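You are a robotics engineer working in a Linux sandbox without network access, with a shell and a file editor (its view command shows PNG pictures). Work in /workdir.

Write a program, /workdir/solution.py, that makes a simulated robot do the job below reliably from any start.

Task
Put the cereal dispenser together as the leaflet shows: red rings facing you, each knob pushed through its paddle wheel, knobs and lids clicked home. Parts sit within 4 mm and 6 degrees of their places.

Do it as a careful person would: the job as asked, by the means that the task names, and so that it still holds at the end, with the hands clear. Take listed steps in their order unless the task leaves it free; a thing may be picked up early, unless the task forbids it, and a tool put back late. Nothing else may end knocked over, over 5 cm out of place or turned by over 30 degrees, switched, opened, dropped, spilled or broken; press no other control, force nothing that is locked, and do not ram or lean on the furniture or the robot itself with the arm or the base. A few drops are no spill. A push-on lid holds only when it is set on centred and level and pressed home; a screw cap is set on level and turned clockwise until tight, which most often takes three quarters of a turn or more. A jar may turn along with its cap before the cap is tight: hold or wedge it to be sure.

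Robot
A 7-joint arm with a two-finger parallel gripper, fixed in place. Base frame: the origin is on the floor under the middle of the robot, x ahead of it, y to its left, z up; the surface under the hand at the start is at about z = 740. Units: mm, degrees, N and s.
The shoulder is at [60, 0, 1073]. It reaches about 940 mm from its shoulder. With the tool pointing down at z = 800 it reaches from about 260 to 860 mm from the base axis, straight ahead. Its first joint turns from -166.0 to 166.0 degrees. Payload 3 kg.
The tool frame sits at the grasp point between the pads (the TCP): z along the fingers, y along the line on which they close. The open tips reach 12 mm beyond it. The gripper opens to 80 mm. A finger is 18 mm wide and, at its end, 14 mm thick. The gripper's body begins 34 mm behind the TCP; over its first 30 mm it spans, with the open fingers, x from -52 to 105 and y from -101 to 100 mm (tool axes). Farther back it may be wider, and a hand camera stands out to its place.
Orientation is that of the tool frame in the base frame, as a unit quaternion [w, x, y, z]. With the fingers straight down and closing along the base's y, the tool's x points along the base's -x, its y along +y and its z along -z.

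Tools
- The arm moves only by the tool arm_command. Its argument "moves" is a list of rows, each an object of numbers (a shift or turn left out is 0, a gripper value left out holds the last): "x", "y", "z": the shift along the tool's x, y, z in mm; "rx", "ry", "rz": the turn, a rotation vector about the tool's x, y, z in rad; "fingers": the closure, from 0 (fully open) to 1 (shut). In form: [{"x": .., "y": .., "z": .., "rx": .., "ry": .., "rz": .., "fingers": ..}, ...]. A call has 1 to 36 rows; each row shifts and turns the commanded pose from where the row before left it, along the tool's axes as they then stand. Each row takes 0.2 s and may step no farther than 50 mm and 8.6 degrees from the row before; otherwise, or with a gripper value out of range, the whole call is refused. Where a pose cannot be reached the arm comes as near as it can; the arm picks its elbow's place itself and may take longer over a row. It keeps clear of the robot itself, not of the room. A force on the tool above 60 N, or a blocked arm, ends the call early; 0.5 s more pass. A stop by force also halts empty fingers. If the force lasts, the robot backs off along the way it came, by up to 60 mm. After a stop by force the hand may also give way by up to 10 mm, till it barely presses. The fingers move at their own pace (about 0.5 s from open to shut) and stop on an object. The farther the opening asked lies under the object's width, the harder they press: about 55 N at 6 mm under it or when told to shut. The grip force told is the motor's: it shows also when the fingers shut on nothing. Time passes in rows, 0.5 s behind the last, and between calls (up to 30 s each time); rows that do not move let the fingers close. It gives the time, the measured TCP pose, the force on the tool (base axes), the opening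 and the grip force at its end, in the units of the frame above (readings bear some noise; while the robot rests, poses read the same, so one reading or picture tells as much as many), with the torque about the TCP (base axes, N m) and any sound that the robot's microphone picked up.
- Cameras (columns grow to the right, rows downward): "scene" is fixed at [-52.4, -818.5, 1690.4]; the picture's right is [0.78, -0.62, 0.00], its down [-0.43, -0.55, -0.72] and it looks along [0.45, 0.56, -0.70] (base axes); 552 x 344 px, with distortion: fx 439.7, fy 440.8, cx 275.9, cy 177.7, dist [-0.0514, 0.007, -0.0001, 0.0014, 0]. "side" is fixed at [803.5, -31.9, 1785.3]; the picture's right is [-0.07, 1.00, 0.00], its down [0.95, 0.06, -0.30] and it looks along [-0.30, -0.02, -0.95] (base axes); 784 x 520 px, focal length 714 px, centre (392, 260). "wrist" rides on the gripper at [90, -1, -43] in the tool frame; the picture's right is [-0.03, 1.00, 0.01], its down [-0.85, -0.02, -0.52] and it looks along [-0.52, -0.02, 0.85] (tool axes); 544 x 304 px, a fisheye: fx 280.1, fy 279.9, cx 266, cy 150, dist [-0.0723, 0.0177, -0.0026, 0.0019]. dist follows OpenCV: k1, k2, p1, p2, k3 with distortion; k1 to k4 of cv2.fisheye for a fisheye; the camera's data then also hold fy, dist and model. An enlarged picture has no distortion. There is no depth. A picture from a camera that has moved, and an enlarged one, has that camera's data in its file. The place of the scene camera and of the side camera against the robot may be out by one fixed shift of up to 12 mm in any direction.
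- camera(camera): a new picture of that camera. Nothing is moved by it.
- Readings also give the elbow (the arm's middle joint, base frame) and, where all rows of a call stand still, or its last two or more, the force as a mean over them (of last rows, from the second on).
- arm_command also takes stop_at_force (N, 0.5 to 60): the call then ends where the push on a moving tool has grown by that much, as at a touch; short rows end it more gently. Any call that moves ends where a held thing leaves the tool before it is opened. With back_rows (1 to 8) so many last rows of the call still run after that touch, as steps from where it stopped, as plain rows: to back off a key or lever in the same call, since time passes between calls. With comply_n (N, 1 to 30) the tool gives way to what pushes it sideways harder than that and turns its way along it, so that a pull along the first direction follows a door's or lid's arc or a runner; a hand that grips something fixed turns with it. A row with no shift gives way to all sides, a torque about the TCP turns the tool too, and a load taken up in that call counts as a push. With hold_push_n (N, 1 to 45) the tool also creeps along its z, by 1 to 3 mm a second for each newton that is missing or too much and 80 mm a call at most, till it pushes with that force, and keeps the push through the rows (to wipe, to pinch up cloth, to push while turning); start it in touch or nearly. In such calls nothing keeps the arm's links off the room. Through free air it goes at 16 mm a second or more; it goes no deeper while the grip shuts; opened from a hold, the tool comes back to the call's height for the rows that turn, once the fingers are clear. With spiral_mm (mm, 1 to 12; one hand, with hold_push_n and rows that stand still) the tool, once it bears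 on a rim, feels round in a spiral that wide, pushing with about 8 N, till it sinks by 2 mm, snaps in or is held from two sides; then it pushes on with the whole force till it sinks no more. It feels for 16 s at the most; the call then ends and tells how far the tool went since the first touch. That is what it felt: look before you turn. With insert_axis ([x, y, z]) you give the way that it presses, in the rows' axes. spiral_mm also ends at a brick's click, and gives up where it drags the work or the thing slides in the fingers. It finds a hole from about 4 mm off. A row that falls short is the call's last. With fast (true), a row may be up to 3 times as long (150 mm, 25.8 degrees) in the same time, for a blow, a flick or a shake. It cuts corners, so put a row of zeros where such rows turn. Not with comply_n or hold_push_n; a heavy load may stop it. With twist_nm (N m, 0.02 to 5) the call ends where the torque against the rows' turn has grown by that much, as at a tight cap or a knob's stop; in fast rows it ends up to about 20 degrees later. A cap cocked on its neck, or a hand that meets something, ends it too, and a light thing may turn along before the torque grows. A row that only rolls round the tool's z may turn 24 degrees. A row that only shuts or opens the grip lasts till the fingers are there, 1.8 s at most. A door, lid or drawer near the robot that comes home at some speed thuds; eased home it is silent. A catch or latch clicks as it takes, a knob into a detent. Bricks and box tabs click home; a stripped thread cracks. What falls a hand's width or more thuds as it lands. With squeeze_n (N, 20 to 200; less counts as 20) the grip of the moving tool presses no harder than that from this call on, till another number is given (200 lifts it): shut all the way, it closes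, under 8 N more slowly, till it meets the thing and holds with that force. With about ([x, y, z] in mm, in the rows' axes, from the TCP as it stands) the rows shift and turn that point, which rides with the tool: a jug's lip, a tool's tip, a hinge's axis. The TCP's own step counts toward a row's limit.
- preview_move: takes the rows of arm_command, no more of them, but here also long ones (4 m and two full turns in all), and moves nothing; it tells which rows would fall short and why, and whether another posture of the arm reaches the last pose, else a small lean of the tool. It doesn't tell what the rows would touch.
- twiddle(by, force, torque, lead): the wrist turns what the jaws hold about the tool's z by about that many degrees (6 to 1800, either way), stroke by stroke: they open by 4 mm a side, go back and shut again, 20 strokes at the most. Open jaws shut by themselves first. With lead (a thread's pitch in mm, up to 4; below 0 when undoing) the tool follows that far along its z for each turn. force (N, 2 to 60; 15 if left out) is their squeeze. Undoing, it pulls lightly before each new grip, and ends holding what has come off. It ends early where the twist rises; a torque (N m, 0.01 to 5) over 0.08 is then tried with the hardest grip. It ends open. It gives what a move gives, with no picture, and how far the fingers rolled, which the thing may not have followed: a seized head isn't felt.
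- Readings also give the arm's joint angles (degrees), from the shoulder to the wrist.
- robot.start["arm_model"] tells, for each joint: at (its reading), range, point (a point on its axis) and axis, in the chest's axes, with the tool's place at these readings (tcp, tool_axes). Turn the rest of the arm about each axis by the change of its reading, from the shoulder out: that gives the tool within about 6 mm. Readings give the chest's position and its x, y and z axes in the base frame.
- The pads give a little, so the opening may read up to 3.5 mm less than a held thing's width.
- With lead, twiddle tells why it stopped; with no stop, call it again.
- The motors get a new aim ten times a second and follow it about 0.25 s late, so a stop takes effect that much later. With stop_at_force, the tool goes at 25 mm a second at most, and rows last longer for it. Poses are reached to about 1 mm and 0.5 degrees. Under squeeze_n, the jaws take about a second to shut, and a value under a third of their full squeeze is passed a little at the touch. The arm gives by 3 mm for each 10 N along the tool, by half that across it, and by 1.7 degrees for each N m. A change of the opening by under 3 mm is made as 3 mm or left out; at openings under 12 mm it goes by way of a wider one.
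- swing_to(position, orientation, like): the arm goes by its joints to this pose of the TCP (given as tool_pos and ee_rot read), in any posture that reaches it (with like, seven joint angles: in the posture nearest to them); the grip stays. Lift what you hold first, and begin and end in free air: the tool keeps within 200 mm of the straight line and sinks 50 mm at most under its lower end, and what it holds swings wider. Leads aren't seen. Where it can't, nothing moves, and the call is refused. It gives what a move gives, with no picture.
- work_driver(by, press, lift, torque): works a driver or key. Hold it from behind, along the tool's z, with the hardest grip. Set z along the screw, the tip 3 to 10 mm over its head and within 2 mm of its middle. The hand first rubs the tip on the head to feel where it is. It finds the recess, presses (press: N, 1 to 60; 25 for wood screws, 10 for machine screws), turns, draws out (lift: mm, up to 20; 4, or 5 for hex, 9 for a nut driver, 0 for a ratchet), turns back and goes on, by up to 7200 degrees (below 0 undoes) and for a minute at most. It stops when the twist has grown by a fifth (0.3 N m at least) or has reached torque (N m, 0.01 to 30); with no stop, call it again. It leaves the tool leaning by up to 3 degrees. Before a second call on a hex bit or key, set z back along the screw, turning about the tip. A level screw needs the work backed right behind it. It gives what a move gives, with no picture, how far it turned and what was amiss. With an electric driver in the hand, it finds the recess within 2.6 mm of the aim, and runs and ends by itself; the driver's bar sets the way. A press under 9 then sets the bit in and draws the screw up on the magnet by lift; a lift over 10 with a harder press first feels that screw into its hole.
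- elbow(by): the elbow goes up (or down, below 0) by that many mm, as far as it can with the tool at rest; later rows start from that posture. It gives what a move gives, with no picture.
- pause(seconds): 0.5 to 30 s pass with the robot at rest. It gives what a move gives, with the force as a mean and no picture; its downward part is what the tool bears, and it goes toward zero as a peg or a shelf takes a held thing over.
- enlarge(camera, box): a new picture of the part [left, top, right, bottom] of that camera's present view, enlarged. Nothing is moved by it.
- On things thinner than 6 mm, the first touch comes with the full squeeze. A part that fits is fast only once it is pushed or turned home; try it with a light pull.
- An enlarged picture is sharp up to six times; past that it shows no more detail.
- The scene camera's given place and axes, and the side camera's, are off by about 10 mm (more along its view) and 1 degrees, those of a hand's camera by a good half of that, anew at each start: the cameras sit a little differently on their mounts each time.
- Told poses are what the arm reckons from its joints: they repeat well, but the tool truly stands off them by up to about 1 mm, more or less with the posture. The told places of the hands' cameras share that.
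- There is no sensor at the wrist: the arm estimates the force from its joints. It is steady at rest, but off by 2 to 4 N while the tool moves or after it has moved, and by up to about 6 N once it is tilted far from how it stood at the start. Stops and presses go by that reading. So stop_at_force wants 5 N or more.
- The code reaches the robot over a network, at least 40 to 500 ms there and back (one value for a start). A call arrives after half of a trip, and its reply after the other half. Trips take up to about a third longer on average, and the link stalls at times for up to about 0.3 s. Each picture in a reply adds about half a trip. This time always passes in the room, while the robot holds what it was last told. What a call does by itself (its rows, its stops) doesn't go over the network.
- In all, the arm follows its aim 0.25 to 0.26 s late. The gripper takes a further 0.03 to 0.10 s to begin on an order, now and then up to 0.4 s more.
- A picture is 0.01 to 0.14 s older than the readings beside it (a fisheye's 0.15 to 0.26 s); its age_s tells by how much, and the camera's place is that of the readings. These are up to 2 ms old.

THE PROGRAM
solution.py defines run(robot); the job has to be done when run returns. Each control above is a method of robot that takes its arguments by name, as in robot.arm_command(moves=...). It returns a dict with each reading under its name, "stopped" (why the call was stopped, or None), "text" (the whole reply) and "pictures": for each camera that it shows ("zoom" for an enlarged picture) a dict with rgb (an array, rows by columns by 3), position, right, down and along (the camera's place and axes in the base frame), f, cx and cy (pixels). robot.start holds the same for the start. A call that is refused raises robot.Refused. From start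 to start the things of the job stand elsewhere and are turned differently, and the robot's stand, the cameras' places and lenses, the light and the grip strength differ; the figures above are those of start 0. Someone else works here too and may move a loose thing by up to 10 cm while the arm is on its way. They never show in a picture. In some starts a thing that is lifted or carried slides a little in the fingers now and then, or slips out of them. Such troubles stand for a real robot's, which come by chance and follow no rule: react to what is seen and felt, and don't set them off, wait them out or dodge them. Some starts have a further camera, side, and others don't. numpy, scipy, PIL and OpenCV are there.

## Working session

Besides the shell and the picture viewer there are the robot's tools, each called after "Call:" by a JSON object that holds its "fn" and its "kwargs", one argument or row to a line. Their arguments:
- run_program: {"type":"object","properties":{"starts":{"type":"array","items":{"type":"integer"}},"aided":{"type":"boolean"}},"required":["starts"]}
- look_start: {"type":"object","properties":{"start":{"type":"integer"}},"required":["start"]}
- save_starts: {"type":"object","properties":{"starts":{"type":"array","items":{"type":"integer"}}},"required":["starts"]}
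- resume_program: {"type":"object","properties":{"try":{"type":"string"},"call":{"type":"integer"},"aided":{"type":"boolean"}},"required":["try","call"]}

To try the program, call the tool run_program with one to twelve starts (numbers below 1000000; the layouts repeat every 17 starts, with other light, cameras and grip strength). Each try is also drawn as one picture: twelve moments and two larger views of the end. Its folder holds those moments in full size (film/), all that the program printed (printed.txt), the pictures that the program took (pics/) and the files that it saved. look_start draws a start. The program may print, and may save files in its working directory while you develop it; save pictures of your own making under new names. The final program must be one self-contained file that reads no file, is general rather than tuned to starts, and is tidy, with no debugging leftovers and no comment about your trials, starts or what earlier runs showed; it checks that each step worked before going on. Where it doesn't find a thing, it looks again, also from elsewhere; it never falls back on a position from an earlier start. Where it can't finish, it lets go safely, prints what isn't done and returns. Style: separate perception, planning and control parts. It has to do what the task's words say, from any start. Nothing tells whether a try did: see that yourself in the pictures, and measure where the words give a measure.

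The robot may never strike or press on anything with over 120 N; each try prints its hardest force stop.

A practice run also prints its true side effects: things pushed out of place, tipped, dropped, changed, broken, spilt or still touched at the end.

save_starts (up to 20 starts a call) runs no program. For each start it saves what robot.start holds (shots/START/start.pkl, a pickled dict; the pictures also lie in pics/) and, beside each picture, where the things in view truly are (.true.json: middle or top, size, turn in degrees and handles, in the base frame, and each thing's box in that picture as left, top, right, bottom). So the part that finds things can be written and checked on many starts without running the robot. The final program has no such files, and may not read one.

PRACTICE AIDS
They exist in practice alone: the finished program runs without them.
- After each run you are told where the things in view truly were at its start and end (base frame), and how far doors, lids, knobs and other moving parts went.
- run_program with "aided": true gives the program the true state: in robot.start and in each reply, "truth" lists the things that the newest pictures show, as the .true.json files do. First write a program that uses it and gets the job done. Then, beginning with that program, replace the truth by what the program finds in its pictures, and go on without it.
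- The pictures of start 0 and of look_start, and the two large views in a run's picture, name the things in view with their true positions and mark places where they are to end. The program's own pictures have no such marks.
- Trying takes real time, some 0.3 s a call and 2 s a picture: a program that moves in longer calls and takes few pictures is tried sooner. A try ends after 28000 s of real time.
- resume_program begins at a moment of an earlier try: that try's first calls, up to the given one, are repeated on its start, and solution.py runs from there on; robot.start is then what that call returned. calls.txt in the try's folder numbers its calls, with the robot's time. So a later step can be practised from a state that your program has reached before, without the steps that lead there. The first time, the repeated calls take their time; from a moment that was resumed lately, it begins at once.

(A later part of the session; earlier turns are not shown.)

Call:
{"fn": "run_program", "kwargs": {
  "starts": [5,7,15,10]
}}

```text
start 5: the program ran to its end; ended at 1197 s after 683 calls; force stops 0; side effects: none; picture: runs/026_start5/film.png
truly, at the start (base frame, mm): dispenser stand middle [624.0, 184.0, 798.0], turned -90.0 degrees; crumb tray middle [369.0, 113.0, 747.0], turned -76.0 degrees; chute middle [304.0, 290.0, 769.0], turned -50.0 degrees; paddle wheel middle [408.0, 449.0, 769.0], turned 81.0 degrees; clear hopper middle [525.0, 412.0, 809.0], turned -94.0 degrees; chute middle [274.0, 451.0, 769.0], turned -58.0 degrees; paddle wheel middle [395.0, 366.0, 769.0], turned 81.0 degrees; clear hopper middle [648.0, 411.0, 809.0], turned 4.0 degrees; wing knob middle [374.0, -68.0, 746.0], turned -106.0 degrees; square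 lid middle [662.0, -55.0, 756.0], turned -162.0 degrees; wing knob middle [468.0, -211.0, 746.0], turned -79.0 degrees; square lid middle [623.0, -204.0, 756.0], turned -174.0 degrees; leaflet middle [875.0, 11.0, 870.0], turned -80.0 degrees; thumb nut middle [483.0, -302.0, 747.0], turned -95.0 degrees
truly, at the end (base frame, mm): dispenser stand middle [624.0, 184.0, 798.0], turned -90.0 degrees; crumb tray middle [613.0, 183.0, 764.0], turned -90.0 degrees; chute middle [628.0, 242.0, 869.0], turned -90.0 degrees; paddle wheel middle [629.0, 242.0, 887.0], turned 90.0 degrees; clear hopper middle [628.0, 125.0, 964.0], turned -90.0 degrees; chute middle [627.0, 125.0, 869.0], turned -90.0 degrees; paddle wheel middle [628.0, 125.0, 886.0], turned 90.0 degrees; clear hopper middle [628.0, 242.0, 964.0], turned -90.0 degrees; wing knob middle [608.0, 125.0, 887.0], turned -90.0 degrees; square lid middle [628.0, 125.0, 1045.0], turned -90.0 degrees; wing knob middle [609.0, 242.0, 887.0], turned -90.0 degrees; square lid middle [628.0, 242.0, 1045.0], turned -90.0 degrees
Setback: the chute slipped out of the fingers.
Setback: the chute slipped out of the fingers.
Setback: the hopper is not where it was.
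The dispenser is put together.

start 7: the program ran to its end; ended at 1637 s after 831 calls; force stops 0; side effects: none; picture: runs/026_start7/film.png
truly, at the start (base frame, mm): dispenser stand middle [736.0, 99.0, 804.0], turned -107.0 degrees; crumb tray middle [542.0, 179.0, 753.0], turned -98.0 degrees; chute middle [546.0, 341.0, 775.0], turned -88.0 degrees; paddle wheel middle [727.0, 382.0, 775.0], turned 58.0 degrees; clear hopper middle [894.0, 298.0, 815.0], turned 8.0 degrees; chute middle [584.0, 488.0, 775.0], turned -96.0 degrees; paddle wheel middle [681.0, 310.0, 775.0], turned 58.0 degrees; clear hopper middle [798.0, 494.0, 815.0], turned 159.0 degrees; wing knob middle [517.0, -5.0, 752.0], turned -117.0 degrees; square lid middle [757.0, -226.0, 761.0], turned 165.0 degrees; wing knob middle [501.0, -131.0, 752.0], turned -97.0 degrees; square lid middle [634.0, -158.0, 761.0], turned -89.0 degrees
truly, at the end (base frame, mm): dispenser stand middle [731.0, 26.0, 804.0], turned -109.0 degrees; crumb tray middle [736.0, 79.0, 776.0], turned 72.0 degrees; chute middle [546.0, 341.0, 775.0], turned -88.0 degrees; paddle wheel middle [727.0, 382.0, 775.0], turned 58.0 degrees; clear hopper middle [894.0, 298.0, 815.0], turned 8.0 degrees; chute middle [584.0, 488.0, 775.0], turned -96.0 degrees; paddle wheel middle [681.0, 310.0, 775.0], turned 58.0 degrees; clear hopper middle [798.0, 494.0, 815.0], turned 159.0 degrees; wing knob middle [563.0, 120.0, 752.0], turned -102.0 degrees; square lid middle [757.0, -226.0, 761.0], turned 165.0 degrees; wing knob middle [501.0, -131.0, 752.0], turned -97.0 degrees; square lid middle [634.0, -158.0, 761.0], turned -89.0 degrees
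Setback: the stand is not where it was.
Setback: the crumb tray is not in its place.
Setback: the fingers missed the wing knob.
Setback: the fingers missed the wing knob.
Setback: the fingers missed the wing knob.
Setback: the fingers missed the wing knob.
Setback: the fingers missed the wing knob.
Not done: crumb tray, chute (right), chute (left), paddle wheel (right), paddle wheel (left), wing knob (left), wing knob (right), hopper (right), hopper (left), lid (left), lid (right).

start 15: the program ran to its end; ended at 1118 s after 640 calls; force stops 0; side effects: none; picture: runs/026_start15/film.png
truly, at the start (base frame, mm): dispenser stand middle [521.0, 123.0, 803.0], turned 99.0 degrees; crumb tray middle [364.0, 135.0, 758.0], turned -85.0 degrees; chute middle [352.0, 370.0, 778.0], turned -66.0 degrees; paddle wheel middle [452.0, 414.0, 778.0], turned -101.0 degrees; clear hopper middle [559.0, 398.0, 812.0], turned -69.0 degrees; chute middle [343.0, 496.0, 778.0], turned -54.0 degrees; paddle wheel middle [437.0, 341.0, 778.0], turned 75.0 degrees; clear hopper middle [501.0, 535.0, 812.0], turned 89.0 degrees; wing knob middle [340.0, -6.0, 757.0], turned -71.0 degrees; square lid middle [545.0, -144.0, 765.0], turned -49.0 degrees; wing knob middle [393.0, -105.0, 757.0], turned -108.0 degrees; square lid middle [387.0, -227.0, 765.0], turned -130.0 degrees; thumb nut middle [438.0, -318.0, 758.0], turned -45.0 degrees; long roller middle [527.0, -362.0, 775.0], turned 125.0 degrees; leaflet middle [799.0, -68.0, 891.0], turned -88.0 degrees; thumb nut middle [390.0, -356.0, 758.0], turned -55.0 degrees
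truly, at the end (base frame, mm): dispenser stand middle [556.0, 74.0, 803.0], turned 103.0 degrees; crumb tray middle [364.0, 135.0, 758.0], turned -85.0 degrees; chute middle [352.0, 370.0, 778.0], turned -66.0 degrees; paddle wheel middle [452.0, 414.0, 778.0], turned -101.0 degrees; clear hopper middle [559.0, 398.0, 812.0], turned -69.0 degrees; chute middle [343.0, 496.0, 778.0], turned -54.0 degrees; paddle wheel middle [437.0, 341.0, 778.0], turned 75.0 degrees; clear hopper middle [501.0, 535.0, 812.0], turned 89.0 degrees; wing knob middle [340.0, -6.0, 757.0], turned -71.0 degrees; square lid middle [545.0, -144.0, 765.0], turned -49.0 degrees; wing knob middle [393.0, -105.0, 757.0], turned -108.0 degrees; square lid middle [387.0, -227.0, 765.0], turned -130.0 degrees
Setback: the stand is not where it was.
Setback: the fingers missed the stand.
Setback: the fingers missed the stand.
Setback: the fingers missed the stand.
Setback: the fingers missed the stand.
Setback: the fingers missed the stand.
Setback: the fingers missed the stand.
Not done: crumb tray, chute (right), chute (left), paddle wheel (right), paddle wheel (left), wing knob (left), wing knob (right), hopper (right), hopper (left), lid (left), lid (right).

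start 10: the program ran to its end; ended at 728 s after 407 calls; force stops 0; side effects: none; picture: runs/026_start10/film.png
truly, at the start (base frame, mm): dispenser stand middle [672.0, 229.0, 803.0], turned -121.0 degrees; crumb tray middle [440.0, 263.0, 753.0], turned -64.0 degrees; chute middle [497.0, 478.0, 774.0], turned -92.0 degrees; paddle wheel middle [565.0, 563.0, 774.0], turned 136.0 degrees; clear hopper middle [436.0, 633.0, 813.0], turned -60.0 degrees; chute middle [364.0, 477.0, 774.0], turned -76.0 degrees; paddle wheel middle [624.0, 505.0, 774.0], turned -44.0 degrees; clear hopper middle [737.0, 494.0, 813.0], turned 84.0 degrees; wing knob middle [479.0, 70.0, 752.0], turned -94.0 degrees; square lid middle [746.0, -14.0, 761.0], turned -18.0 degrees; wing knob middle [582.0, -26.0, 752.0], turned -100.0 degrees; square lid middle [509.0, -116.0, 761.0], turned 160.0 degrees; thumb nut middle [555.0, -227.0, 752.0], turned -96.0 degrees; thumb nut middle [624.0, -244.0, 752.0], turned -66.0 degrees; axle keeper middle [521.0, -335.0, 760.0], turned -32.0 degrees; long roller middle [708.0, -249.0, 771.0], turned 88.0 degrees
truly, at the end (base frame, mm): dispenser stand middle [672.0, 229.0, 803.0], turned -121.0 degrees; crumb tray middle [440.0, 263.0, 753.0], turned -64.0 degrees; chute middle [497.0, 478.0, 774.0], turned -92.0 degrees; paddle wheel middle [565.0, 563.0, 774.0], turned 136.0 degrees; clear hopper middle [436.0, 633.0, 813.0], turned -60.0 degrees; chute middle [364.0, 477.0, 774.0], turned -76.0 degrees; paddle wheel middle [624.0, 505.0, 774.0], turned -44.0 degrees; clear hopper middle [737.0, 494.0, 813.0], turned 84.0 degrees; wing knob middle [479.0, 70.0, 752.0], turned -94.0 degrees; square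 lid middle [746.0, -14.0, 761.0], turned -18.0 degrees; wing knob middle [582.0, -26.0, 752.0], turned -100.0 degrees; square lid middle [509.0, -116.0, 761.0], turned 160.0 degrees
Setback: not found: hopper.
Setback: not found: hopper.
Not done: crumb tray, chute (right), chute (left), paddle wheel (right), paddle wheel (left), wing knob (left), wing knob (right), hopper (right), hopper (left), lid (left), lid (right).
```

```bash
cd /workdir && ls && ls runs | tail -8 && cat dev/sum.sh && wc -l src/*
```

```text
build.sh
dev
mont.py
old
pics
runs
shots
solution.py
src
start0
v
024_start7
025_start0
025_start4
025_start9
026_start10
026_start15
026_start5
026_start7
#!/bin/bash
# sum.sh RUNPREFIX
for d in /workdir/runs/$1*; do echo "-- $(basename $d) snaps $(grep -c 'heard: snap' $d/log.txt) thuds $(grep -c 'thud' $d/log.txt) last: $(grep '^==' $d/log.txt | tail -1) $(grep '^cpu' $d/log.txt | cut -c1-7)"; grep -n '^!!\|Error' $d/log.txt | sed 's/!! SETBACK //' | cut -c1-110 | head -${2:-6}; done
   93 src/a_geometry.py
  101 src/b_shape.py
  247 src/c_parts.py
   89 src/d_picture.py
   82 src/e_fit.py
   99 src/f_search.py
  181 src/g_vision.py
   69 src/h_kinematics.py
  232 src/i_planner.py
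   71 src/k_arm.py
  171 src/l_handler.py
  254 src/m_job.py
 1689 total
```

```bash
cd /workdir && cat src/a_geometry.py src/b_shape.py src/c_parts.py
```

```text
"""Puts the cereal dispenser together: stand, tray, chutes, paddle wheels, knobs, hoppers, lids.

The file has five parts: geometry and part models, perception, planning, control, and the job itself.
Units are mm, degrees and N. A pose is a 4 x 4 matrix in the base frame unless its name says otherwise.
"""
from collections import Counter
from contextlib import suppress
from dataclasses import dataclass, replace
from functools import partial
from itertools import chain, islice, product
from operator import itemgetter

import cv2
import numpy as np
from numpy.linalg import inv, norm
from scipy.optimize import least_squares
from scipy.spatial import ConvexHull
from scipy.spatial.transform import Rotation

# ======================================================================================================
# Geometry
# ======================================================================================================

UP = np.array([0.0, 0.0, 1.0])


def pose(position=(0, 0, 0), axes=None):
    matrix = np.eye(4)
    matrix[:3, 3] = position
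    if axes is not None:
        matrix[:3, :3] = axes
    return matrix


def shift(x=0.0, y=0.0, z=0.0):
    return pose((x, y, z))


def turn(axis, degrees):
    return pose(axes=Rotation.from_euler(axis, degrees, degrees=True).as_matrix())


def nudge(step):
    """The pose that shifts by step[:3] and turns by the rotation vector step[3:]."""
    return pose(step[:3], cv2.Rodrigues(np.radians(np.asarray(step[3:6], float)))[0])


def step_between(start, end):
    """The shift and rotation vector, in the axes of start, that lead to end."""
    change = inv(start) @ end
    return np.r_[change[:3, 3], Rotation.from_matrix(change[:3, :3]).as_rotvec(degrees=True)]


def gap(one, other):
    """Distance and angle between two poses."""
    step = step_between(one, other)
    return norm(step[:3]), norm(step[3:])


def carry(matrix, points):
    return np.asarray(points, float) @ matrix[:3, :3].T + matrix[:3, 3]


def unit(vectors):
    return vectors / np.maximum(norm(vectors, axis=-1, keepdims=True), 1e-12)


def wrap(degrees, period=360.0):
    return (degrees + period / 2) % period - period / 2


def bearing(vector):
    return np.degrees(np.arctan2(vector[1], vector[0]))


def heading(matrix):
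    return bearing(matrix[:3, 0])


def lean(matrix):
    return np.degrees(np.arccos(np.clip(matrix[2, 2], -1, 1)))


def upright(position, yaw):
    return pose(position) @ turn("z", yaw)


def lattice(low, high, spacing):
    """Points on the faces of a box."""
    points = np.array(list(product(*(np.linspace(a, b, 2 + int((b - a) / spacing)) for a, b in zip(low, high)))))
    return points[np.any((points == low) | (points == high), axis=1)]


class Shape:
    """A body of flat faces, which tells where a camera sees its outline, creases and marks."""

    def __init__(self):
        self.triangles = np.zeros((0, 3, 3))
        self.edges = np.zeros((0, 4, 3))  # start, end and the normals of the two faces that meet there
        self.sharp = np.zeros(0, bool)

    def loft(self, rings, place=np.eye(4), creases=True):
        """Adds the closed skin over rings of points that run anticlockwise, from the outside's bottom up."""
        rings = carry(place, np.array(rings))
        caps = [np.broadcast_to(ring.mean(0), ring.shape) for ring in (rings[0], rings[-1])]
        here = np.concatenate([[caps[0]], rings, [caps[1]]])
        ahead = np.roll(here, -1, axis=1)
        normals = unit(np.cross(ahead[1:] - here[:-1], here[1:] - ahead[:-1]))
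        for corners in ((here[:-1], ahead[:-1], ahead[1:]), (here[:-1], ahead[1:], here[1:])):
            faces = np.stack(corners, 2).reshape(-1, 3, 3)
            area = norm(np.cross(faces[:, 1] - faces[:, 0], faces[:, 2] - faces[:, 0]), axis=1)
            self.triangles = np.concatenate([self.triangles, faces[area > 1e-6]])
        for sides in ((here[1:-1], ahead[1:-1], normals[:-1], normals[1:]),
                      (here[1:-2], here[2:-1], normals[1:-1], np.roll(normals, 1, axis=1)[1:-1])):
            edges = np.stack(sides, 2).reshape(-1, 4, 3)
            flatness = np.sum(edges[:, 2] * edges[:, 3], 1)
            bent = flatness < 0.9999
            self._add(edges[bent], (flatness[bent] < 0.6) & creases)
        return self

    def mark(self, ring, place=np.eye(4)):
        """Adds a closed line drawn on a face; it shows from the side on which it runs anticlockwise."""
        ring = carry(place, ring)
        ahead = np.roll(ring, -1, axis=0)
        normal = np.broadcast_to(unit(np.cross(ring, ahead).sum(0)), ring.shape)
        self._add(np.stack([ring, ahead, normal, normal], 1), np.ones(len(ring), bool))
        return self

    def without_edges(self):
        """Makes what is there so far only hide things."""
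        self.edges, self.sharp = self.edges[:0], self.sharp[:0]
        return self

    def _add(self, edges, sharp):
        self.edges = np.concatenate([self.edges, edges])
        self.sharp = np.concatenate([self.sharp, sharp])

    def outline(self, eye, spacing):
        """Evenly spaced points on the edges that the eye sees, and the edges' directions there."""
        facing = np.einsum("ij,ikj->ik", eye - self.edges[:, 0], self.edges[:, 2:]) > 0
        shown = self.edges[(facing[:, 0] != facing[:, 1]) | self.sharp & facing.any(1)]
        spans = shown[:, 1] - shown[:, 0]
        lengths = norm(np.cross(spans, unit(shown[:, 0] - eye)), axis=1)
        ends = np.cumsum(lengths)
        spots = np.arange(spacing / 2, ends[-1] if len(ends) else 0, spacing)
        which = np.searchsorted(ends, spots)
        points = shown[which, 1] - ((ends[which] - spots) / lengths[which])[:, None] * spans[which]
        seen = ~self.hides(eye, points)
        return points[seen], unit(spans[which])[seen]

    def hides(self, eye, points):
        """Which of the points lie behind the body."""
        faces = self.triangles - eye
        faces = faces[np.linalg.det(faces) < -1e-6]
        if not len(faces) or not len(points):
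            return np.zeros(len(points), bool)
        shares = (inv(faces.transpose(0, 2, 1)).reshape(-1, 3) @ (points - eye).T).reshape(len(faces), 3, -1)
        return ((shares.min(1) > -1e-9) & (shares.sum(1) > 1.002)).any(0)


def oblong(half_x, half_y, z, corner=0.0):
    """A level rectangle, with round corners if a radius is given."""
    signs = np.array([(1, 1), (-1, 1), (-1, -1), (1, -1)])
    angles = np.radians(90 * np.arange(4)[:, None] + (np.linspace(0, 90, 4) if corner else [0]))
    arcs = corner * np.stack([np.cos(angles), np.sin(angles)], -1)
    points = (signs[:, None] * (half_x - corner, half_y - corner) + arcs).reshape(-1, 2)
    return np.c_[points, np.full(len(points), z)]


def circle(radius, z, sides=32):
    angles = np.arange(sides) * 2 * np.pi / sides
    return np.c_[radius * np.cos(angles), radius * np.sin(angles), np.full(sides, z)]


def squares(*profile):
    return [oblong(half, half, z) for half, z in profile]


def circles(*profile):
    return [circle(radius, z) for radius, z in profile]


def slab(half_x, half_y, bottom, top, corner=0.0):
    return [oblong(half_x, half_y, z, corner) for z in (bottom, top)]


def pillow(half_x, half_y, bottom, top, radius):
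    """A box with all its edges rounded."""
    angles = np.radians([2, 30, 60, 90])
    lower = list(zip(radius * (1 - np.sin(angles)), radius * (1 - np.cos(angles))))
    profile = [(inset, bottom + rise) for inset, rise in lower] + [(inset, top - rise) for inset, rise in lower[::-1]]
    return [oblong(half_x - inset, half_y - inset, z, radius - inset) for inset, z in profile]


# ======================================================================================================
# The parts, at the kit's nominal size. In each part's frame z is up and x points to the dispenser's back.
# ======================================================================================================

ALONG_X = turn("y", 90)
RING = shift(-28, 0, 47) @ turn("y", -90)
BRIGHT, DARK, RED, BLUE = (0.33, 0.33, 0.33), (-0.33, -0.33, -0.33), (1, -1, 0), (-1, 0, 1)


def stand_shape():
    shape = Shape().loft(pillow(77.5, 125, 0, 16, 5.5)).loft(slab(50, 96, 103, 115, 8.3), shift(18.6))
    shape.loft(slab(10, 44.5, 16, 103, 2.5), shift(56.5), creases=False)
    for side in (-1, 1):
        shape.loft(pillow(55, 4, 14, 25, 2), shift(-10.5, side * 105.5))
        shape.mark(oblong(18.45, 18.45, 115), shift(2.55, side * 56))
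    return shape


def tray_shape():
    """Its walls mirror the table, so only the rim counts."""
    shape = Shape().loft(slab(55, 100, 0, 17.5, 4.5)).without_edges()
    return shape.mark(oblong(54.6, 99.6, 17.5, 4)).mark(oblong(52.8, 97.8, 17.5, 2))


def chute_shape():
    shape = Shape().loft(squares((28, 20), (28, 60))).mark(oblong(23.9, 23.9, 60))
    return shape.loft(squares((16, 0), (18, 2), (18, 20)), creases=False)


def wheel_shape():
    """Its paddles stand at any angle, so only the end discs count."""
    shape = Shape().loft(circles((21, -20), (21, 20)), ALONG_X).without_edges()
    for end in (ALONG_X, inv(ALONG_X)):
        shape.loft(circles((22.45, 20), (22.45, 23)), end).mark(circle(6.4, 23), end)
    return shape


def knob_shape():
    shaft = circles((6, 10.7), (6, 19.1), (3.95, 19.1), (3.95, 65.9), (1.9, 69.5))
    return Shape().loft(pillow(10.75, 20.75, -7.8, 7.8, 3.75)).loft(shaft, ALONG_X)


def hopper_shape():
    profile = squares((32.2, 0), (32.2, 7.5), (26.5, 7.5), (26.5, 38.5), (42.8, 58), (42.8, 135.4))
    return Shape().loft(profile, creases=False)


def lid_shape():
    plate = [oblong(half, half, z, 2) for half, z in ((44, 8), (44, 11.8), (41.9, 14))]
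    shape = Shape().loft(plate, creases=False).loft(squares((37, 0), (39.5, 2.5), (39.5, 8)), creases=False)
    return shape.loft(circles((11.2, 14), (11.2, 32), (10.6, 33.4), (9.2, 34)), creases=False)


def finger_shape():
    """The pad and the tip of the finger on the tool's +y side, with the gripping face at y = 0."""
    return Shape().loft(slab(8, 5, -5.8, 9.5), shift(-0.2, 4.9))


def finger_places(opening):
    return [turn("z", yaw) @ shift(y=opening / 2) for yaw in (0, 180)]


@dataclass(eq=False)
class Lie:
    """A way in which a part rests, and how it then looks from above."""
    place: np.ndarray  # the part's pose in a level frame on the table
    symmetry: int  # it looks the same after this turn about the vertical
    plan_height: float  # the height over the table at which it shows its plan
    plan: list  # rectangles: middle along x, half sizes, and 1, or -1 for the opposite tint
    steady: bool = True  # whether it can be put on the bare table that way


@dataclass(eq=False)
class Kind:
    name: str
    count: int
    shape: Shape
    boxes: list  # lowest and highest corner of each box that the part fills
    spins: list  # the turns after which its shape is the same
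    tint: tuple  # weights of red, green and blue in which it stands out from the table; None for a mirror
    lies: list  # first the one in which it is laid out, then those into which it may fall
    clear: float = 0.45  # the least support of a fit that is believed
    host: "Kind" = None  # what it is fitted to
    seat: tuple = (0, 0, 0)  # its origin in the host's frame, on the left side

    def __post_init__(self):
        self.bulk = np.concatenate([lattice(low, high, 20) for low, high in self.boxes])


def spins(about_z=360, about_x=360):
    return [turn("x", roll) @ turn("z", yaw) for roll in range(0, 360, about_x) for yaw in range(0, 360, about_z)]


ON_SIDE, UPSIDE_DOWN = turn("y", 90), turn("y", 180)
STAND = Kind("stand", 1, stand_shape(),
             [((-78, -125, 0), (78, 125, 16)), ((46, -45, 16), (67, 45, 103)), ((-32, -96, 103), (69, 96, 115)),
              ((-66, -110, 16), (45, -101, 25)), ((-66, 101, 16), (45, 110, 25))],
             spins(), BLUE, [Lie(shift(), 360, 9, [(0, 77, 124, 1)])], clear=0.25)
TRAY = Kind("crumb tray", 1, tray_shape(), [((-55, -100, 0), (55, 100, 18))],
            spins(180), None, [Lie(shift(), 180, 16, [(0, 54, 99, 1)])], clear=0.25, host=STAND, seat=(-10, 0, 16))
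CHUTE = Kind("chute", 2, chute_shape(), [((-28, -28, 20), (28, 28, 60)), ((-18, -18, 0), (18, 18, 20))],
             spins(90), BRIGHT,
             [Lie(shift(), 90, 60, [(0, 28.5, 28.5, 1), (0, 23.5, 23.5, -1)]),
              Lie(shift(-35, 0, 14.8) @ turn("y", 61), 360, 48, [(0, 31, 28, 1), (17, 12, 24, -1)], steady=False),
              Lie(shift(-40, 0, 28) @ ON_SIDE, 360, 50, [(0, 20, 28, 1), (-30, 10, 18, 1)]),
              Lie(shift(z=60) @ UPSIDE_DOWN, 90, 40, [(0, 28.5, 28.5, 1)])],
             host=STAND, seat=(2.55, 56, 95))
WHEEL = Kind("paddle wheel", 2, wheel_shape(), [((-23, -22, -15), (23, 22, 15)), ((-23, -15, -22), (23, 15, 22))],
             spins(180, 30), RED,
             [Lie(shift(z=30), 180, 33, [(0, 24, 23, 1)], steady=False),
              Lie(shift(z=22.45), 180, 25, [(0, 24, 23, 1)], steady=False),
              Lie(shift(z=23) @ ON_SIDE, 90, 38, [(0, 22, 22, 1)])],
             host=CHUTE, seat=(0, 0, 47))
KNOB = Kind("wing knob", 2, knob_shape(), [((-11, -21, -8), (11, 21, 8)), ((11, -5, -5), (70, 5, 5))],
            spins(about_x=180), DARK, [Lie(shift(z=7.8), 360, 8, [(0, 11.5, 21.5, 1), (41, 29, 4, -1)])],
            host=CHUTE, seat=(-47.1, 0, 47))
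HOPPER = Kind("hopper", 2, hopper_shape(), [((-43, -43, 45), (43, 43, 135)), ((-32, -32, 0), (32, 32, 45))],
              spins(90), BRIGHT,
              [Lie(shift(), 90, 135, [(0, 43, 43, 1)]),
               Lie(shift(-96, 0, 42.8) @ ON_SIDE, 360, 80, [(-3, 42, 43, 1), (-70, 25, 28, 1)]),
               Lie(shift(z=135.4) @ UPSIDE_DOWN, 90, 77, [(0, 43, 43, 1)])],
              clear=0.38, host=CHUTE, seat=(0, 0, 52.5))
LID = Kind("lid", 2, lid_shape(), [((-44, -44, 0), (44, 44, 14)), ((-11, -11, 14), (11, 11, 34))],
           spins(90), DARK, [Lie(shift(), 90, 10, [(0, 44, 44, 1)])], host=HOPPER, seat=(0, 0, 127.4))
KINDS = (STAND, TRAY, CHUTE, WHEEL, KNOB, HOPPER, LID)  # in the leaflet's order

FINGER = finger_shape()
FINGER_BULK = Shape().loft([oblong(half_x, half_y, z) + (0, y, 0) for half_x, half_y, y, z in
                            ((12, 12, 16, -40), (11, 11, 16, -22), (10, 8.5, 8, -6), (10, 8, 7.5, 11))])


@dataclass(eq=False)
class Part:
    kind: Kind
    pose: np.ndarray
    side: int = None  # once it belongs to the dispenser: 1 on the left, -1 on the right, 0 in the middle


class Scene:
    """What is known of the work: the table's height, the kit's size and where its parts are."""

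    def __init__(self):
        self.table = 740.0
        self.scale = 1.0
        self.parts = []
        self.wall = shift(y=2000)  # a frame on the table's left end, with y pointing into the wall there
        self.spread = np.zeros((1, 3))  # the lines that bound the robot and the kit as it was laid out
        self.spots = np.zeros((0, 3))  # places on the bare table where parts have lain
        self.held = None
        self.in_hand = None  # the held part's pose in the tool's frame

    def sized(self, matrix):
        return matrix @ np.diag([self.scale] * 3 + [1])

    def bulk(self, kind, place):
        return carry(self.sized(place), kind.bulk)

    def of_kind(self, kind, sides=(None, -1, 0, 1)):
        return [part for part in self.parts if part.kind is kind and part.side in sides]

    def middle(self, part):
        return self.bulk(part.kind, part.pose).mean(0)

    def top(self, part):
        return self.bulk(part.kind, part.pose)[:, 2].max()

    def lie_of(self, part):
        """The lie that the part is nearest to, and the level frame of that lie."""
        frames = [(lie, part.pose @ spin @ inv(pose(self.scale * lie.place[:3, 3], lie.place[:3, :3])))
                  for lie, spin in product(part.kind.lies, part.kind.spins)]
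        return min(frames, key=lambda entry: round(lean(entry[1])))

    def laid(self, lie, spot, yaw):
        """The pose of a part that lies at the spot, on the table or on the stand's foot."""
        low = np.array([[*spot[:2], self.table + 8]])
        on_foot = any(self.distance_to(stand, low)[0] == 0 for stand in self.of_kind(STAND))
        floor = upright((*spot[:2], self.table + 17 * self.scale * on_foot), yaw)
        return floor @ pose(self.scale * lie.place[:3, 3], lie.place[:3, :3])

    def let_fall(self, part):
        """Lowers the part onto what is under it."""
        points = self.bulk(part.kind, part.pose)
        falls = np.linspace(0, points[:, 2].min() - self.table, 100)
        fall = next((fall for fall in falls if self.distance(points - fall * UP, part).min() == 0), falls[-1])
        part.pose = shift(z=-fall) @ part.pose

    def may_hold(self, kind, points):
        """Where a missing part of that kind can be: near the kit, and not in a loose part or in its like."""
        flat = np.reshape(points, (-1, 3))
        free = [self.distance_to(part, flat) > 8 for part in self.parts if part.side is None or part.kind is kind]
        return np.all([self.overhang(flat) < 150, self.wall_gap(flat) > 0, *free], axis=0).reshape(points.shape[:-1])

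    def missing(self):
        return [kind for kind in KINDS if len(self.of_kind(kind)) < kind.count]

    def host(self, kind, side):
        return self.of_kind(kind.host, (0, side))[0]

    def seat(self, kind, side):
        return self.host(kind, side).pose @ pose(self.scale * np.multiply(kind.seat, (1, side, 1)))

    def group(self, part):
        """The parts that move as one with it: the stand takes along what is fitted to it."""
        return [other for other in self.parts if other.side is not None] if part.kind is STAND else [part]

    def move(self, part, place):
        change = place @ inv(part.pose)
        for member in self.group(part):
            member.pose = change @ member.pose

    def wall_gap(self, points):
        return -carry(inv(self.wall), points)[..., 1]

    def note_layout(self):
        for part in self.parts:
            if part.side is None and part.kind is not WHEEL and lean(part.pose) < 1 and part.pose[2, 3] < self.table + 11:
                for spot in carry(part.pose, [(0, y, 0) for y in ((-55, 0, 55) if part.kind is TRAY else (0,))]):
                    if np.all(norm(self.spots - spot, axis=1) > 30):
                        self.spots = np.r_[self.spots, [spot]]
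        self.bound([circle(150, 0), self.spots, *(self.bulk(part.kind, part.pose) for part in self.parts)])

    def bound(self, clouds):
        self.spread = ConvexHull(np.concatenate(clouds)[:, :2]).equations

    def overhang(self, points):
        """How far the points reach out beyond the kit, to where the leaflet and other things stand."""
        return (points[:, :2] @ self.spread[:, :2].T + self.spread[:, 2]).max(1)

    def in_the_way(self, part, camera):
        """The shapes that may hide the part from the camera, each with its pose in the camera's frame."""
        eye, middle = camera[:3, 3], self.middle(part)
        line = np.linspace(eye, middle, 12)
        reach = self.scale * np.ptp(part.kind.bulk, axis=0).max()
        return [(other.kind.shape, self.sized(inv(camera) @ other.pose)) for other in self.parts
                if other is not part and self.distance_to(other, line).min() < reach]

    def distance_to(self, part, points):
        local = carry(inv(part.pose), points)
        boxes = self.scale * np.array(part.kind.boxes)
        return np.min([norm(local - np.clip(local, low, high), axis=1) for low, high in boxes], axis=0)

    def distance(self, points, but=None):
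        """Each point's distance from the nearest part."""
        distances = [self.distance_to(part, points) for part in self.parts if part is not but]
        return np.min([np.full(len(points), np.inf), *distances], axis=0)
```

```bash
cd /workdir && cat src/d_picture.py src/e_fit.py src/f_search.py
```

```text
# ======================================================================================================
# Perception
# ======================================================================================================

class Picture:
    """A picture of the wrist camera. An enlarged one counts only as far as it lies within a whole one."""

    def __init__(self, data, whole=None):
        self.data = data
        self.rgb = np.asarray(data["rgb"], np.uint8)
        self.size = np.array(self.rgb.shape[1::-1])
        self.focal = data["f"]
        axes = Rotation.from_matrix(np.c_[data["right"], data["down"], data["along"]]).as_matrix()
        self.told = pose(data["position"], axes)
        self.whole = whole
        self.tool, self.fingers = None, []  # the tool's pose, and the fingers' in its frame
        self.free = np.zeros(self.rgb.shape[:2], np.uint8)
        self.free[3:-3, 3:-3] = 1
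        self._tones = {}

    def project(self, points):
        """Column and row of points that are given in the camera's frame."""
        flat = points[..., :2] / np.maximum(points[..., 2:], 1.0)
        if self.data.get("model") == "fisheye":
            radius = np.maximum(norm(flat, axis=-1, keepdims=True), 1e-9)
            angle = np.arctan(radius)
            flat = flat / radius * angle * np.polyval([*self.data["dist"][3::-1], 1], angle ** 2)
        return flat * (self.focal, self.data.get("fy", self.focal)) + (self.data["cx"] - 0.5, self.data["cy"] - 0.5)

    def shows(self, points):
        """Which of the points, given in the camera's frame, fall within the picture."""
        pixels = np.rint(np.clip(self.project(points), 0, self.size - 1)).astype(int)
        inside = (self.free[pixels[..., 1], pixels[..., 0]] > 0) & (points[..., 2] > 0.55 * norm(points, axis=-1))
        return inside if self.whole is None else inside & self.whole.shows(points)

    def box_about(self, points):
        """Left, top, right and bottom of a box round the points, short of the picture's stretched sides."""
        limits = self.size * [(0.15, 0), (0.85, 1)]
        pixels = np.clip(self.project(points), *limits)
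        margin = 12 + 0.06 * np.ptp(pixels, axis=0).max()
        corners = np.clip([pixels.min(0) - margin, pixels.max(0) + margin], *limits)
        return corners.astype(int).ravel().tolist()

    def area(self, shape, place, margin=0):
        """The pixels of a shape at that pose in the camera's frame, and those within a margin of them."""
        mask = np.zeros_like(self.free)
        for corners in np.clip(self.project(carry(place, shape.triangles)), -2e4, 2e4).astype(np.int32):
            cv2.fillConvexPoly(mask, corners, 1)
        return cv2.dilate(mask, np.ones((2 * margin + 1,) * 2)) > 0

    def cover(self, shape, place):
        self.free[self.area(shape, place, 2)] = 0

    def stands_out(self, shape, place, tint):
        """How much more of a tint the clearest part of a shape has than its surroundings."""
        inside, near = (self.area(shape, place, margin) & (self.free > 0) for margin in (0, 15))
        if not (inside.any() and (near ^ inside).any()):
            return 0.0
        tinted = np.log(cv2.blur(self.rgb, (5, 5)) + 25.0) @ tint
        return np.percentile(tinted[inside], 85) - np.median(tinted[near ^ inside])

    def tones(self, pixels, blur):
        """Logarithmic colours at a grid of pixels, so that contrast does not depend on the light."""
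        if blur not in self._tones:
            smooth = cv2.GaussianBlur(self.rgb.astype(np.float32), (0, 0), blur)
            self._tones[blur] = np.log(smooth + 25)
        return cv2.remap(self._tones[blur], pixels.astype(np.float32), None, cv2.INTER_LINEAR,
                         borderMode=cv2.BORDER_REPLICATE)

    def edges_across(self, pixels, normals, reach, stride, keep=6):
        """The clearest edges along each normal: their offsets in pixels and their clarity from 0 to 1."""
        count = max(int(np.ceil(reach / stride)), 4) + 2
        offsets = stride * np.arange(-count, count + 1.0)
        lines = pixels[:, None] + offsets[:, None] * normals[:, None]
        along = stride * normals[:, None, ::-1] * (1, -1)
        strips = [self.tones(lines + side * along, 0.7 * stride) for side in (-3, -1.5, 0, 1.5, 3)]
        profile = np.mean(strips, axis=0)
        slope = norm(profile[:, 2:] - profile[:, :-2], axis=2)
        askew = norm(strips[3] - strips[1], axis=2)[:, 2:-2]
        before, middle, after = slope[:, :-2], slope[:, 1:-1], slope[:, 2:]
        faint = max(3.5 * np.percentile(slope, 35), 0.025)
        clarity = middle ** 2 / (middle ** 2 + faint ** 2 + 2 * askew ** 2)
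        clarity *= (middle / (middle.max(1, keepdims=True) + 1e-9)) ** 0.3 * ((middle > before) & (middle >= after))
        between = 0.5 * (before - after) / np.minimum(before - 2 * middle + after, -1e-9)
        places = offsets[2:-2] + stride * np.clip(between, -0.5, 0.5)
        best = np.argsort(-clarity, axis=1)[:, :keep]
        return np.take_along_axis(places, best, 1), np.take_along_axis(clarity, best, 1)


@dataclass
class Sight:
    """A shape in a picture; place(values) gives its pose in the camera's frame for the values being fitted."""
    picture: Picture
    shape: Shape
    place: object
    blockers: list  # other shapes, each with its pose in the camera's frame

    def visible(self, place, spacing):
        points, directions = self.shape.outline(inv(place)[:3, 3], spacing)
        seen = self.picture.shows(carry(place, points))
        for shape, its_place in self.blockers:
            back = inv(its_place)
            seen[seen] = ~shape.hides(back[:3, 3], carry(back @ place, points[seen]))
        return points[seen], directions[seen]

    def measure(self, values, spread, share):
        """Searches for edges across the outline, as far as that share of the spread can move it.

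        Gives, in strides of the search: each point's motion per unit of spread, and its edges with their clarity.
        """
        place, project = self.place(values), self.picture.project
        corners = self.shape.triangles.reshape(-1, 3)
        pixel = norm(carry(place, corners.mean(0))) / self.picture.focal
        points, directions = self.visible(place, max(3 * pixel, np.ptp(corners, axis=0).max() / 70))
        if len(points) < 8:
            return None
        pixels = project(carry(place, points))
        normals = unit(project(carry(place, points + 0.1 * directions)) - pixels)[:, ::-1] * (1, -1)
        moved = [project(carry(self.place(values + step), points)) - pixels for step in np.diag(spread) / 100]
        motion = 100 * np.einsum("kij,ij->ik", np.array(moved), normals)
        reach = 2.2 * share * np.percentile(norm(motion, axis=1), 80)
        stride = round(max(1.0, 0.22 / pixel, reach / 16), 1)
        offsets, clarity = self.picture.edges_across(pixels, normals, reach, stride)
        return motion / stride, offsets / stride, clarity


def agreement(offsets, clarity, predicted, width):
    return (clarity * np.exp(-0.5 * ((offsets - predicted[..., None]) / width) ** 2)).max(-1)


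def settle(motion, offsets, clarity, step, so_far, widths):
    """Least squares that weighs each edge by how well it already agrees; values are in units of the spread."""
    for width in widths:
        misses = offsets - (motion @ step)[:, None]
        weights = clarity * np.exp(-0.5 * (misses / width) ** 2)
        weights /= (weights.sum(1, keepdims=True) + 0.15) * 6 * width ** 2
        stiffness = motion.T @ (motion * weights.sum(1)[:, None]) + np.eye(len(step))
        step = step + np.linalg.solve(stiffness, motion.T @ (weights * misses).sum(1) - so_far - step)
    return step


def likely_steps(motion, offsets, clarity, share):
    """Out of many trial steps, the few that put most of the outline on edges."""
    thin = slice(None, None, max(1, len(motion) // 250))
    motion, offsets, clarity = motion[thin], offsets[thin], clarity[thin]
    trials = share * np.random.default_rng(0).standard_normal((3000, motion.shape[1]))
    table = agreement(offsets, clarity, np.arange(-25.0, 26)[:, None], 1.8)
    cells = np.clip(np.rint(trials @ motion.T).astype(int) + 25, 0, 50)
    return trials[np.argsort(-np.take_along_axis(table, cells, 0).mean(1))[:8]]


def fit(sights, spread):
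    """The values, each expected within its spread of zero, that lay the shapes on the pictures' edges.

    With them comes their support: the mean clarity of the edges under the fitted outline.
    """
    spread = np.asarray(spread, float)
    so_far = np.zeros(len(spread))
    for share in (1.0, 0.3, 0.08, 0.0):
        measured = [found for sight in sights if (found := sight.measure(so_far * spread, spread, share))]
        if not measured:
            return 0 * spread, 0.0
        motion, offsets, clarity = map(np.concatenate, zip(*measured))
        starts = [0 * spread, *(likely_steps(motion, offsets, clarity, share) if share > 0.1 else [])]
        steps = [settle(motion, offsets, clarity, start, so_far, (2.2, 1.8, 1.5, 1.2, 1, 1, 1)) for start in starts]
        supports = [agreement(offsets, clarity, motion @ step, 1.2).mean() for step in steps]
        best = np.argmax([support - 0.002 * norm(so_far + step) ** 2 for support, step in zip(supports, steps)])
        so_far = so_far + steps[best]
    return so_far * spread, supports[best]


CELL = 3.0  # the size of a pixel in a plan of the table


def slopes_of(image, signed):
    """An image's slopes as complex numbers; unsigned ones have their angle doubled, so that opposites agree."""
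    slopes = (cv2.Sobel(image, -1, 1, 0) + 1j * cv2.Sobel(image, -1, 0, 1)) / 8
    return slopes if signed else slopes ** 2 / (np.abs(slopes) + 1e-9)


def channels(numbers):
    return np.dstack([numbers.real, numbers.imag]).astype(np.float32)


def plan_edges(views, kind, grid):
    """The directions of the edges in the kind's tint that the views agree on, over a level grid of points."""
    total, weights = 0, 1e-9
    for picture, camera in views:
        points = carry(inv(camera), grid)
        slopes = slopes_of(picture.tones(picture.project(points), 0.7) @ (kind.tint or BRIGHT), kind.tint)
        steepness = np.abs(unit(grid - camera[:3, 3])[..., 2])
        weight = cv2.erode(picture.shows(points).astype(np.uint8), np.ones((3, 3))) * steepness ** 6
        total = total + weight * slopes / np.hypot(np.abs(slopes), 0.04)
        weights = weights + weight
    return channels(total / weights)


def plan_template(kind, lie, scale, yaw):
    """The directions of the edges in the plan of a part that lies that way."""
    half = int(scale * max(np.hypot(middle + x, y) for middle, x, y, _ in lie.plan) / CELL) + 4
    image = np.zeros((2 * half + 1,) * 2)
    for middle, half_x, half_y, sign in lie.plan:
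        corners = carry(turn("z", yaw) @ shift(middle), oblong(half_x, half_y, 0))[:, :2] * scale / CELL + half
        image += sign * cv2.fillConvexPoly(np.zeros_like(image), np.rint(corners * 16).astype(np.int32), 1, shift=4)
    slopes = slopes_of(cv2.GaussianBlur(image, (0, 0), 0.6 + half / 40), kind.tint)
    return channels(slopes / np.abs(slopes).sum())


def plan_matches(views, kind, lie, scene, count):
    """The poses on the table at which the lie's plan matches the views best, each with its score."""
    xs, ys = np.arange(120, 1080, CELL), np.arange(-660, 840, CELL)
    grid = np.stack(np.meshgrid(xs, ys, scene.table + scene.scale * lie.plan_height), -1)[:, :, 0]
    edges = plan_edges(views, kind, grid)
    yaws = np.arange(0, lie.symmetry, 6.0)
    templates = [plan_template(kind, lie, scene.scale, yaw) for yaw in yaws]
    scores = np.array([sum(cv2.filter2D(edges[..., axis], -1, template[..., axis], borderType=cv2.BORDER_CONSTANT)
                           for axis in (0, 1)) for template in templates])
    best, matches = scores.max(0) * scene.may_hold(kind, grid), []
    for _ in range(count):
        row, column = np.unravel_index(best.argmax(), best.shape)
        matches.append((best[row, column], scene.laid(lie, grid[row, column], yaws[scores[:, row, column].argmax()])))
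        cv2.circle(best, (int(column), int(row)), 7, -1, -1)
    return matches


def outline_contrast(picture, shape, place, offsets, grain):
    """How clear the edges under a shape's outline are, for each shift of its pose in the camera's frame."""
    points, directions = shape.outline(inv(place)[:3, 3], 3 * grain)
    points, along = carry(place, points), unit(directions @ place[:3, :3].T)
    moved = points + offsets[:, None]
    blur = np.ceil(0.3 * grain * picture.focal / norm(place[:3, 3]))

    def contrast(way):
        one, other = (picture.tones(picture.project(moved + side * way), blur) for side in (grain, -grain))
        return np.sum((one - other) ** 2, axis=-1)

    across = contrast(unit(np.cross(points, along)))
    return np.mean(picture.shows(moved) * across / (across + 4 * contrast(along) + 0.004), axis=1)


def outline_matches(views, kind, scene, spot):
    """The poses about a spot, in any lie, at which the kind's outline matches the views, the best first."""
    grain = np.ptp(kind.bulk, axis=0).max() / 22
    offsets = 1.5 * grain * np.array(list(product(range(-8, 9), range(-8, 9), [0])))
    views = sorted(views, key=lambda view: -unit(carry(inv(view[1]), spot))[2])[:3]
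    rated = []
    for lie in kind.lies:
        for yaw in range(0, lie.symmetry, 10):
            place = scene.laid(lie, spot, yaw)
            scores = sum(outline_contrast(picture, kind.shape, scene.sized(inv(camera) @ place),
                                          offsets @ camera[:3, :3], grain) for picture, camera in views)
            rated.append((scores.max(), scene.laid(lie, spot + offsets[scores.argmax()], yaw)))
    return [place for _, place in sorted(rated, key=itemgetter(0), reverse=True)]


def table_end(views, middle):
    """A frame on the table's left end, with y pointing off the table: the clearest long line left of the middle."""
    offsets, rated = np.arange(330, 900, CELL), []
    for yaw in np.arange(-30, 30.1, 0.75):
        grid = carry(upright(middle, yaw), np.stack(np.meshgrid(np.linspace(-260, 200, 40), offsets, 0), -1)[:, :, 0])
        scores = 0
        for picture, camera in views:
            points = carry(inv(camera), grid)
            tones, shown = picture.tones(picture.project(points), 0.7), picture.shows(points)
            steps = (tones[4:] - tones[:-4]) * (shown[4:] & shown[:-4])[..., None]
            scores = scores + norm(np.median(steps, axis=1), axis=1)
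        rated.append((scores.max(), upright(middle, yaw) @ shift(y=offsets[2 + scores.argmax()])))
    return max(rated, key=itemgetter(0))[1]
```

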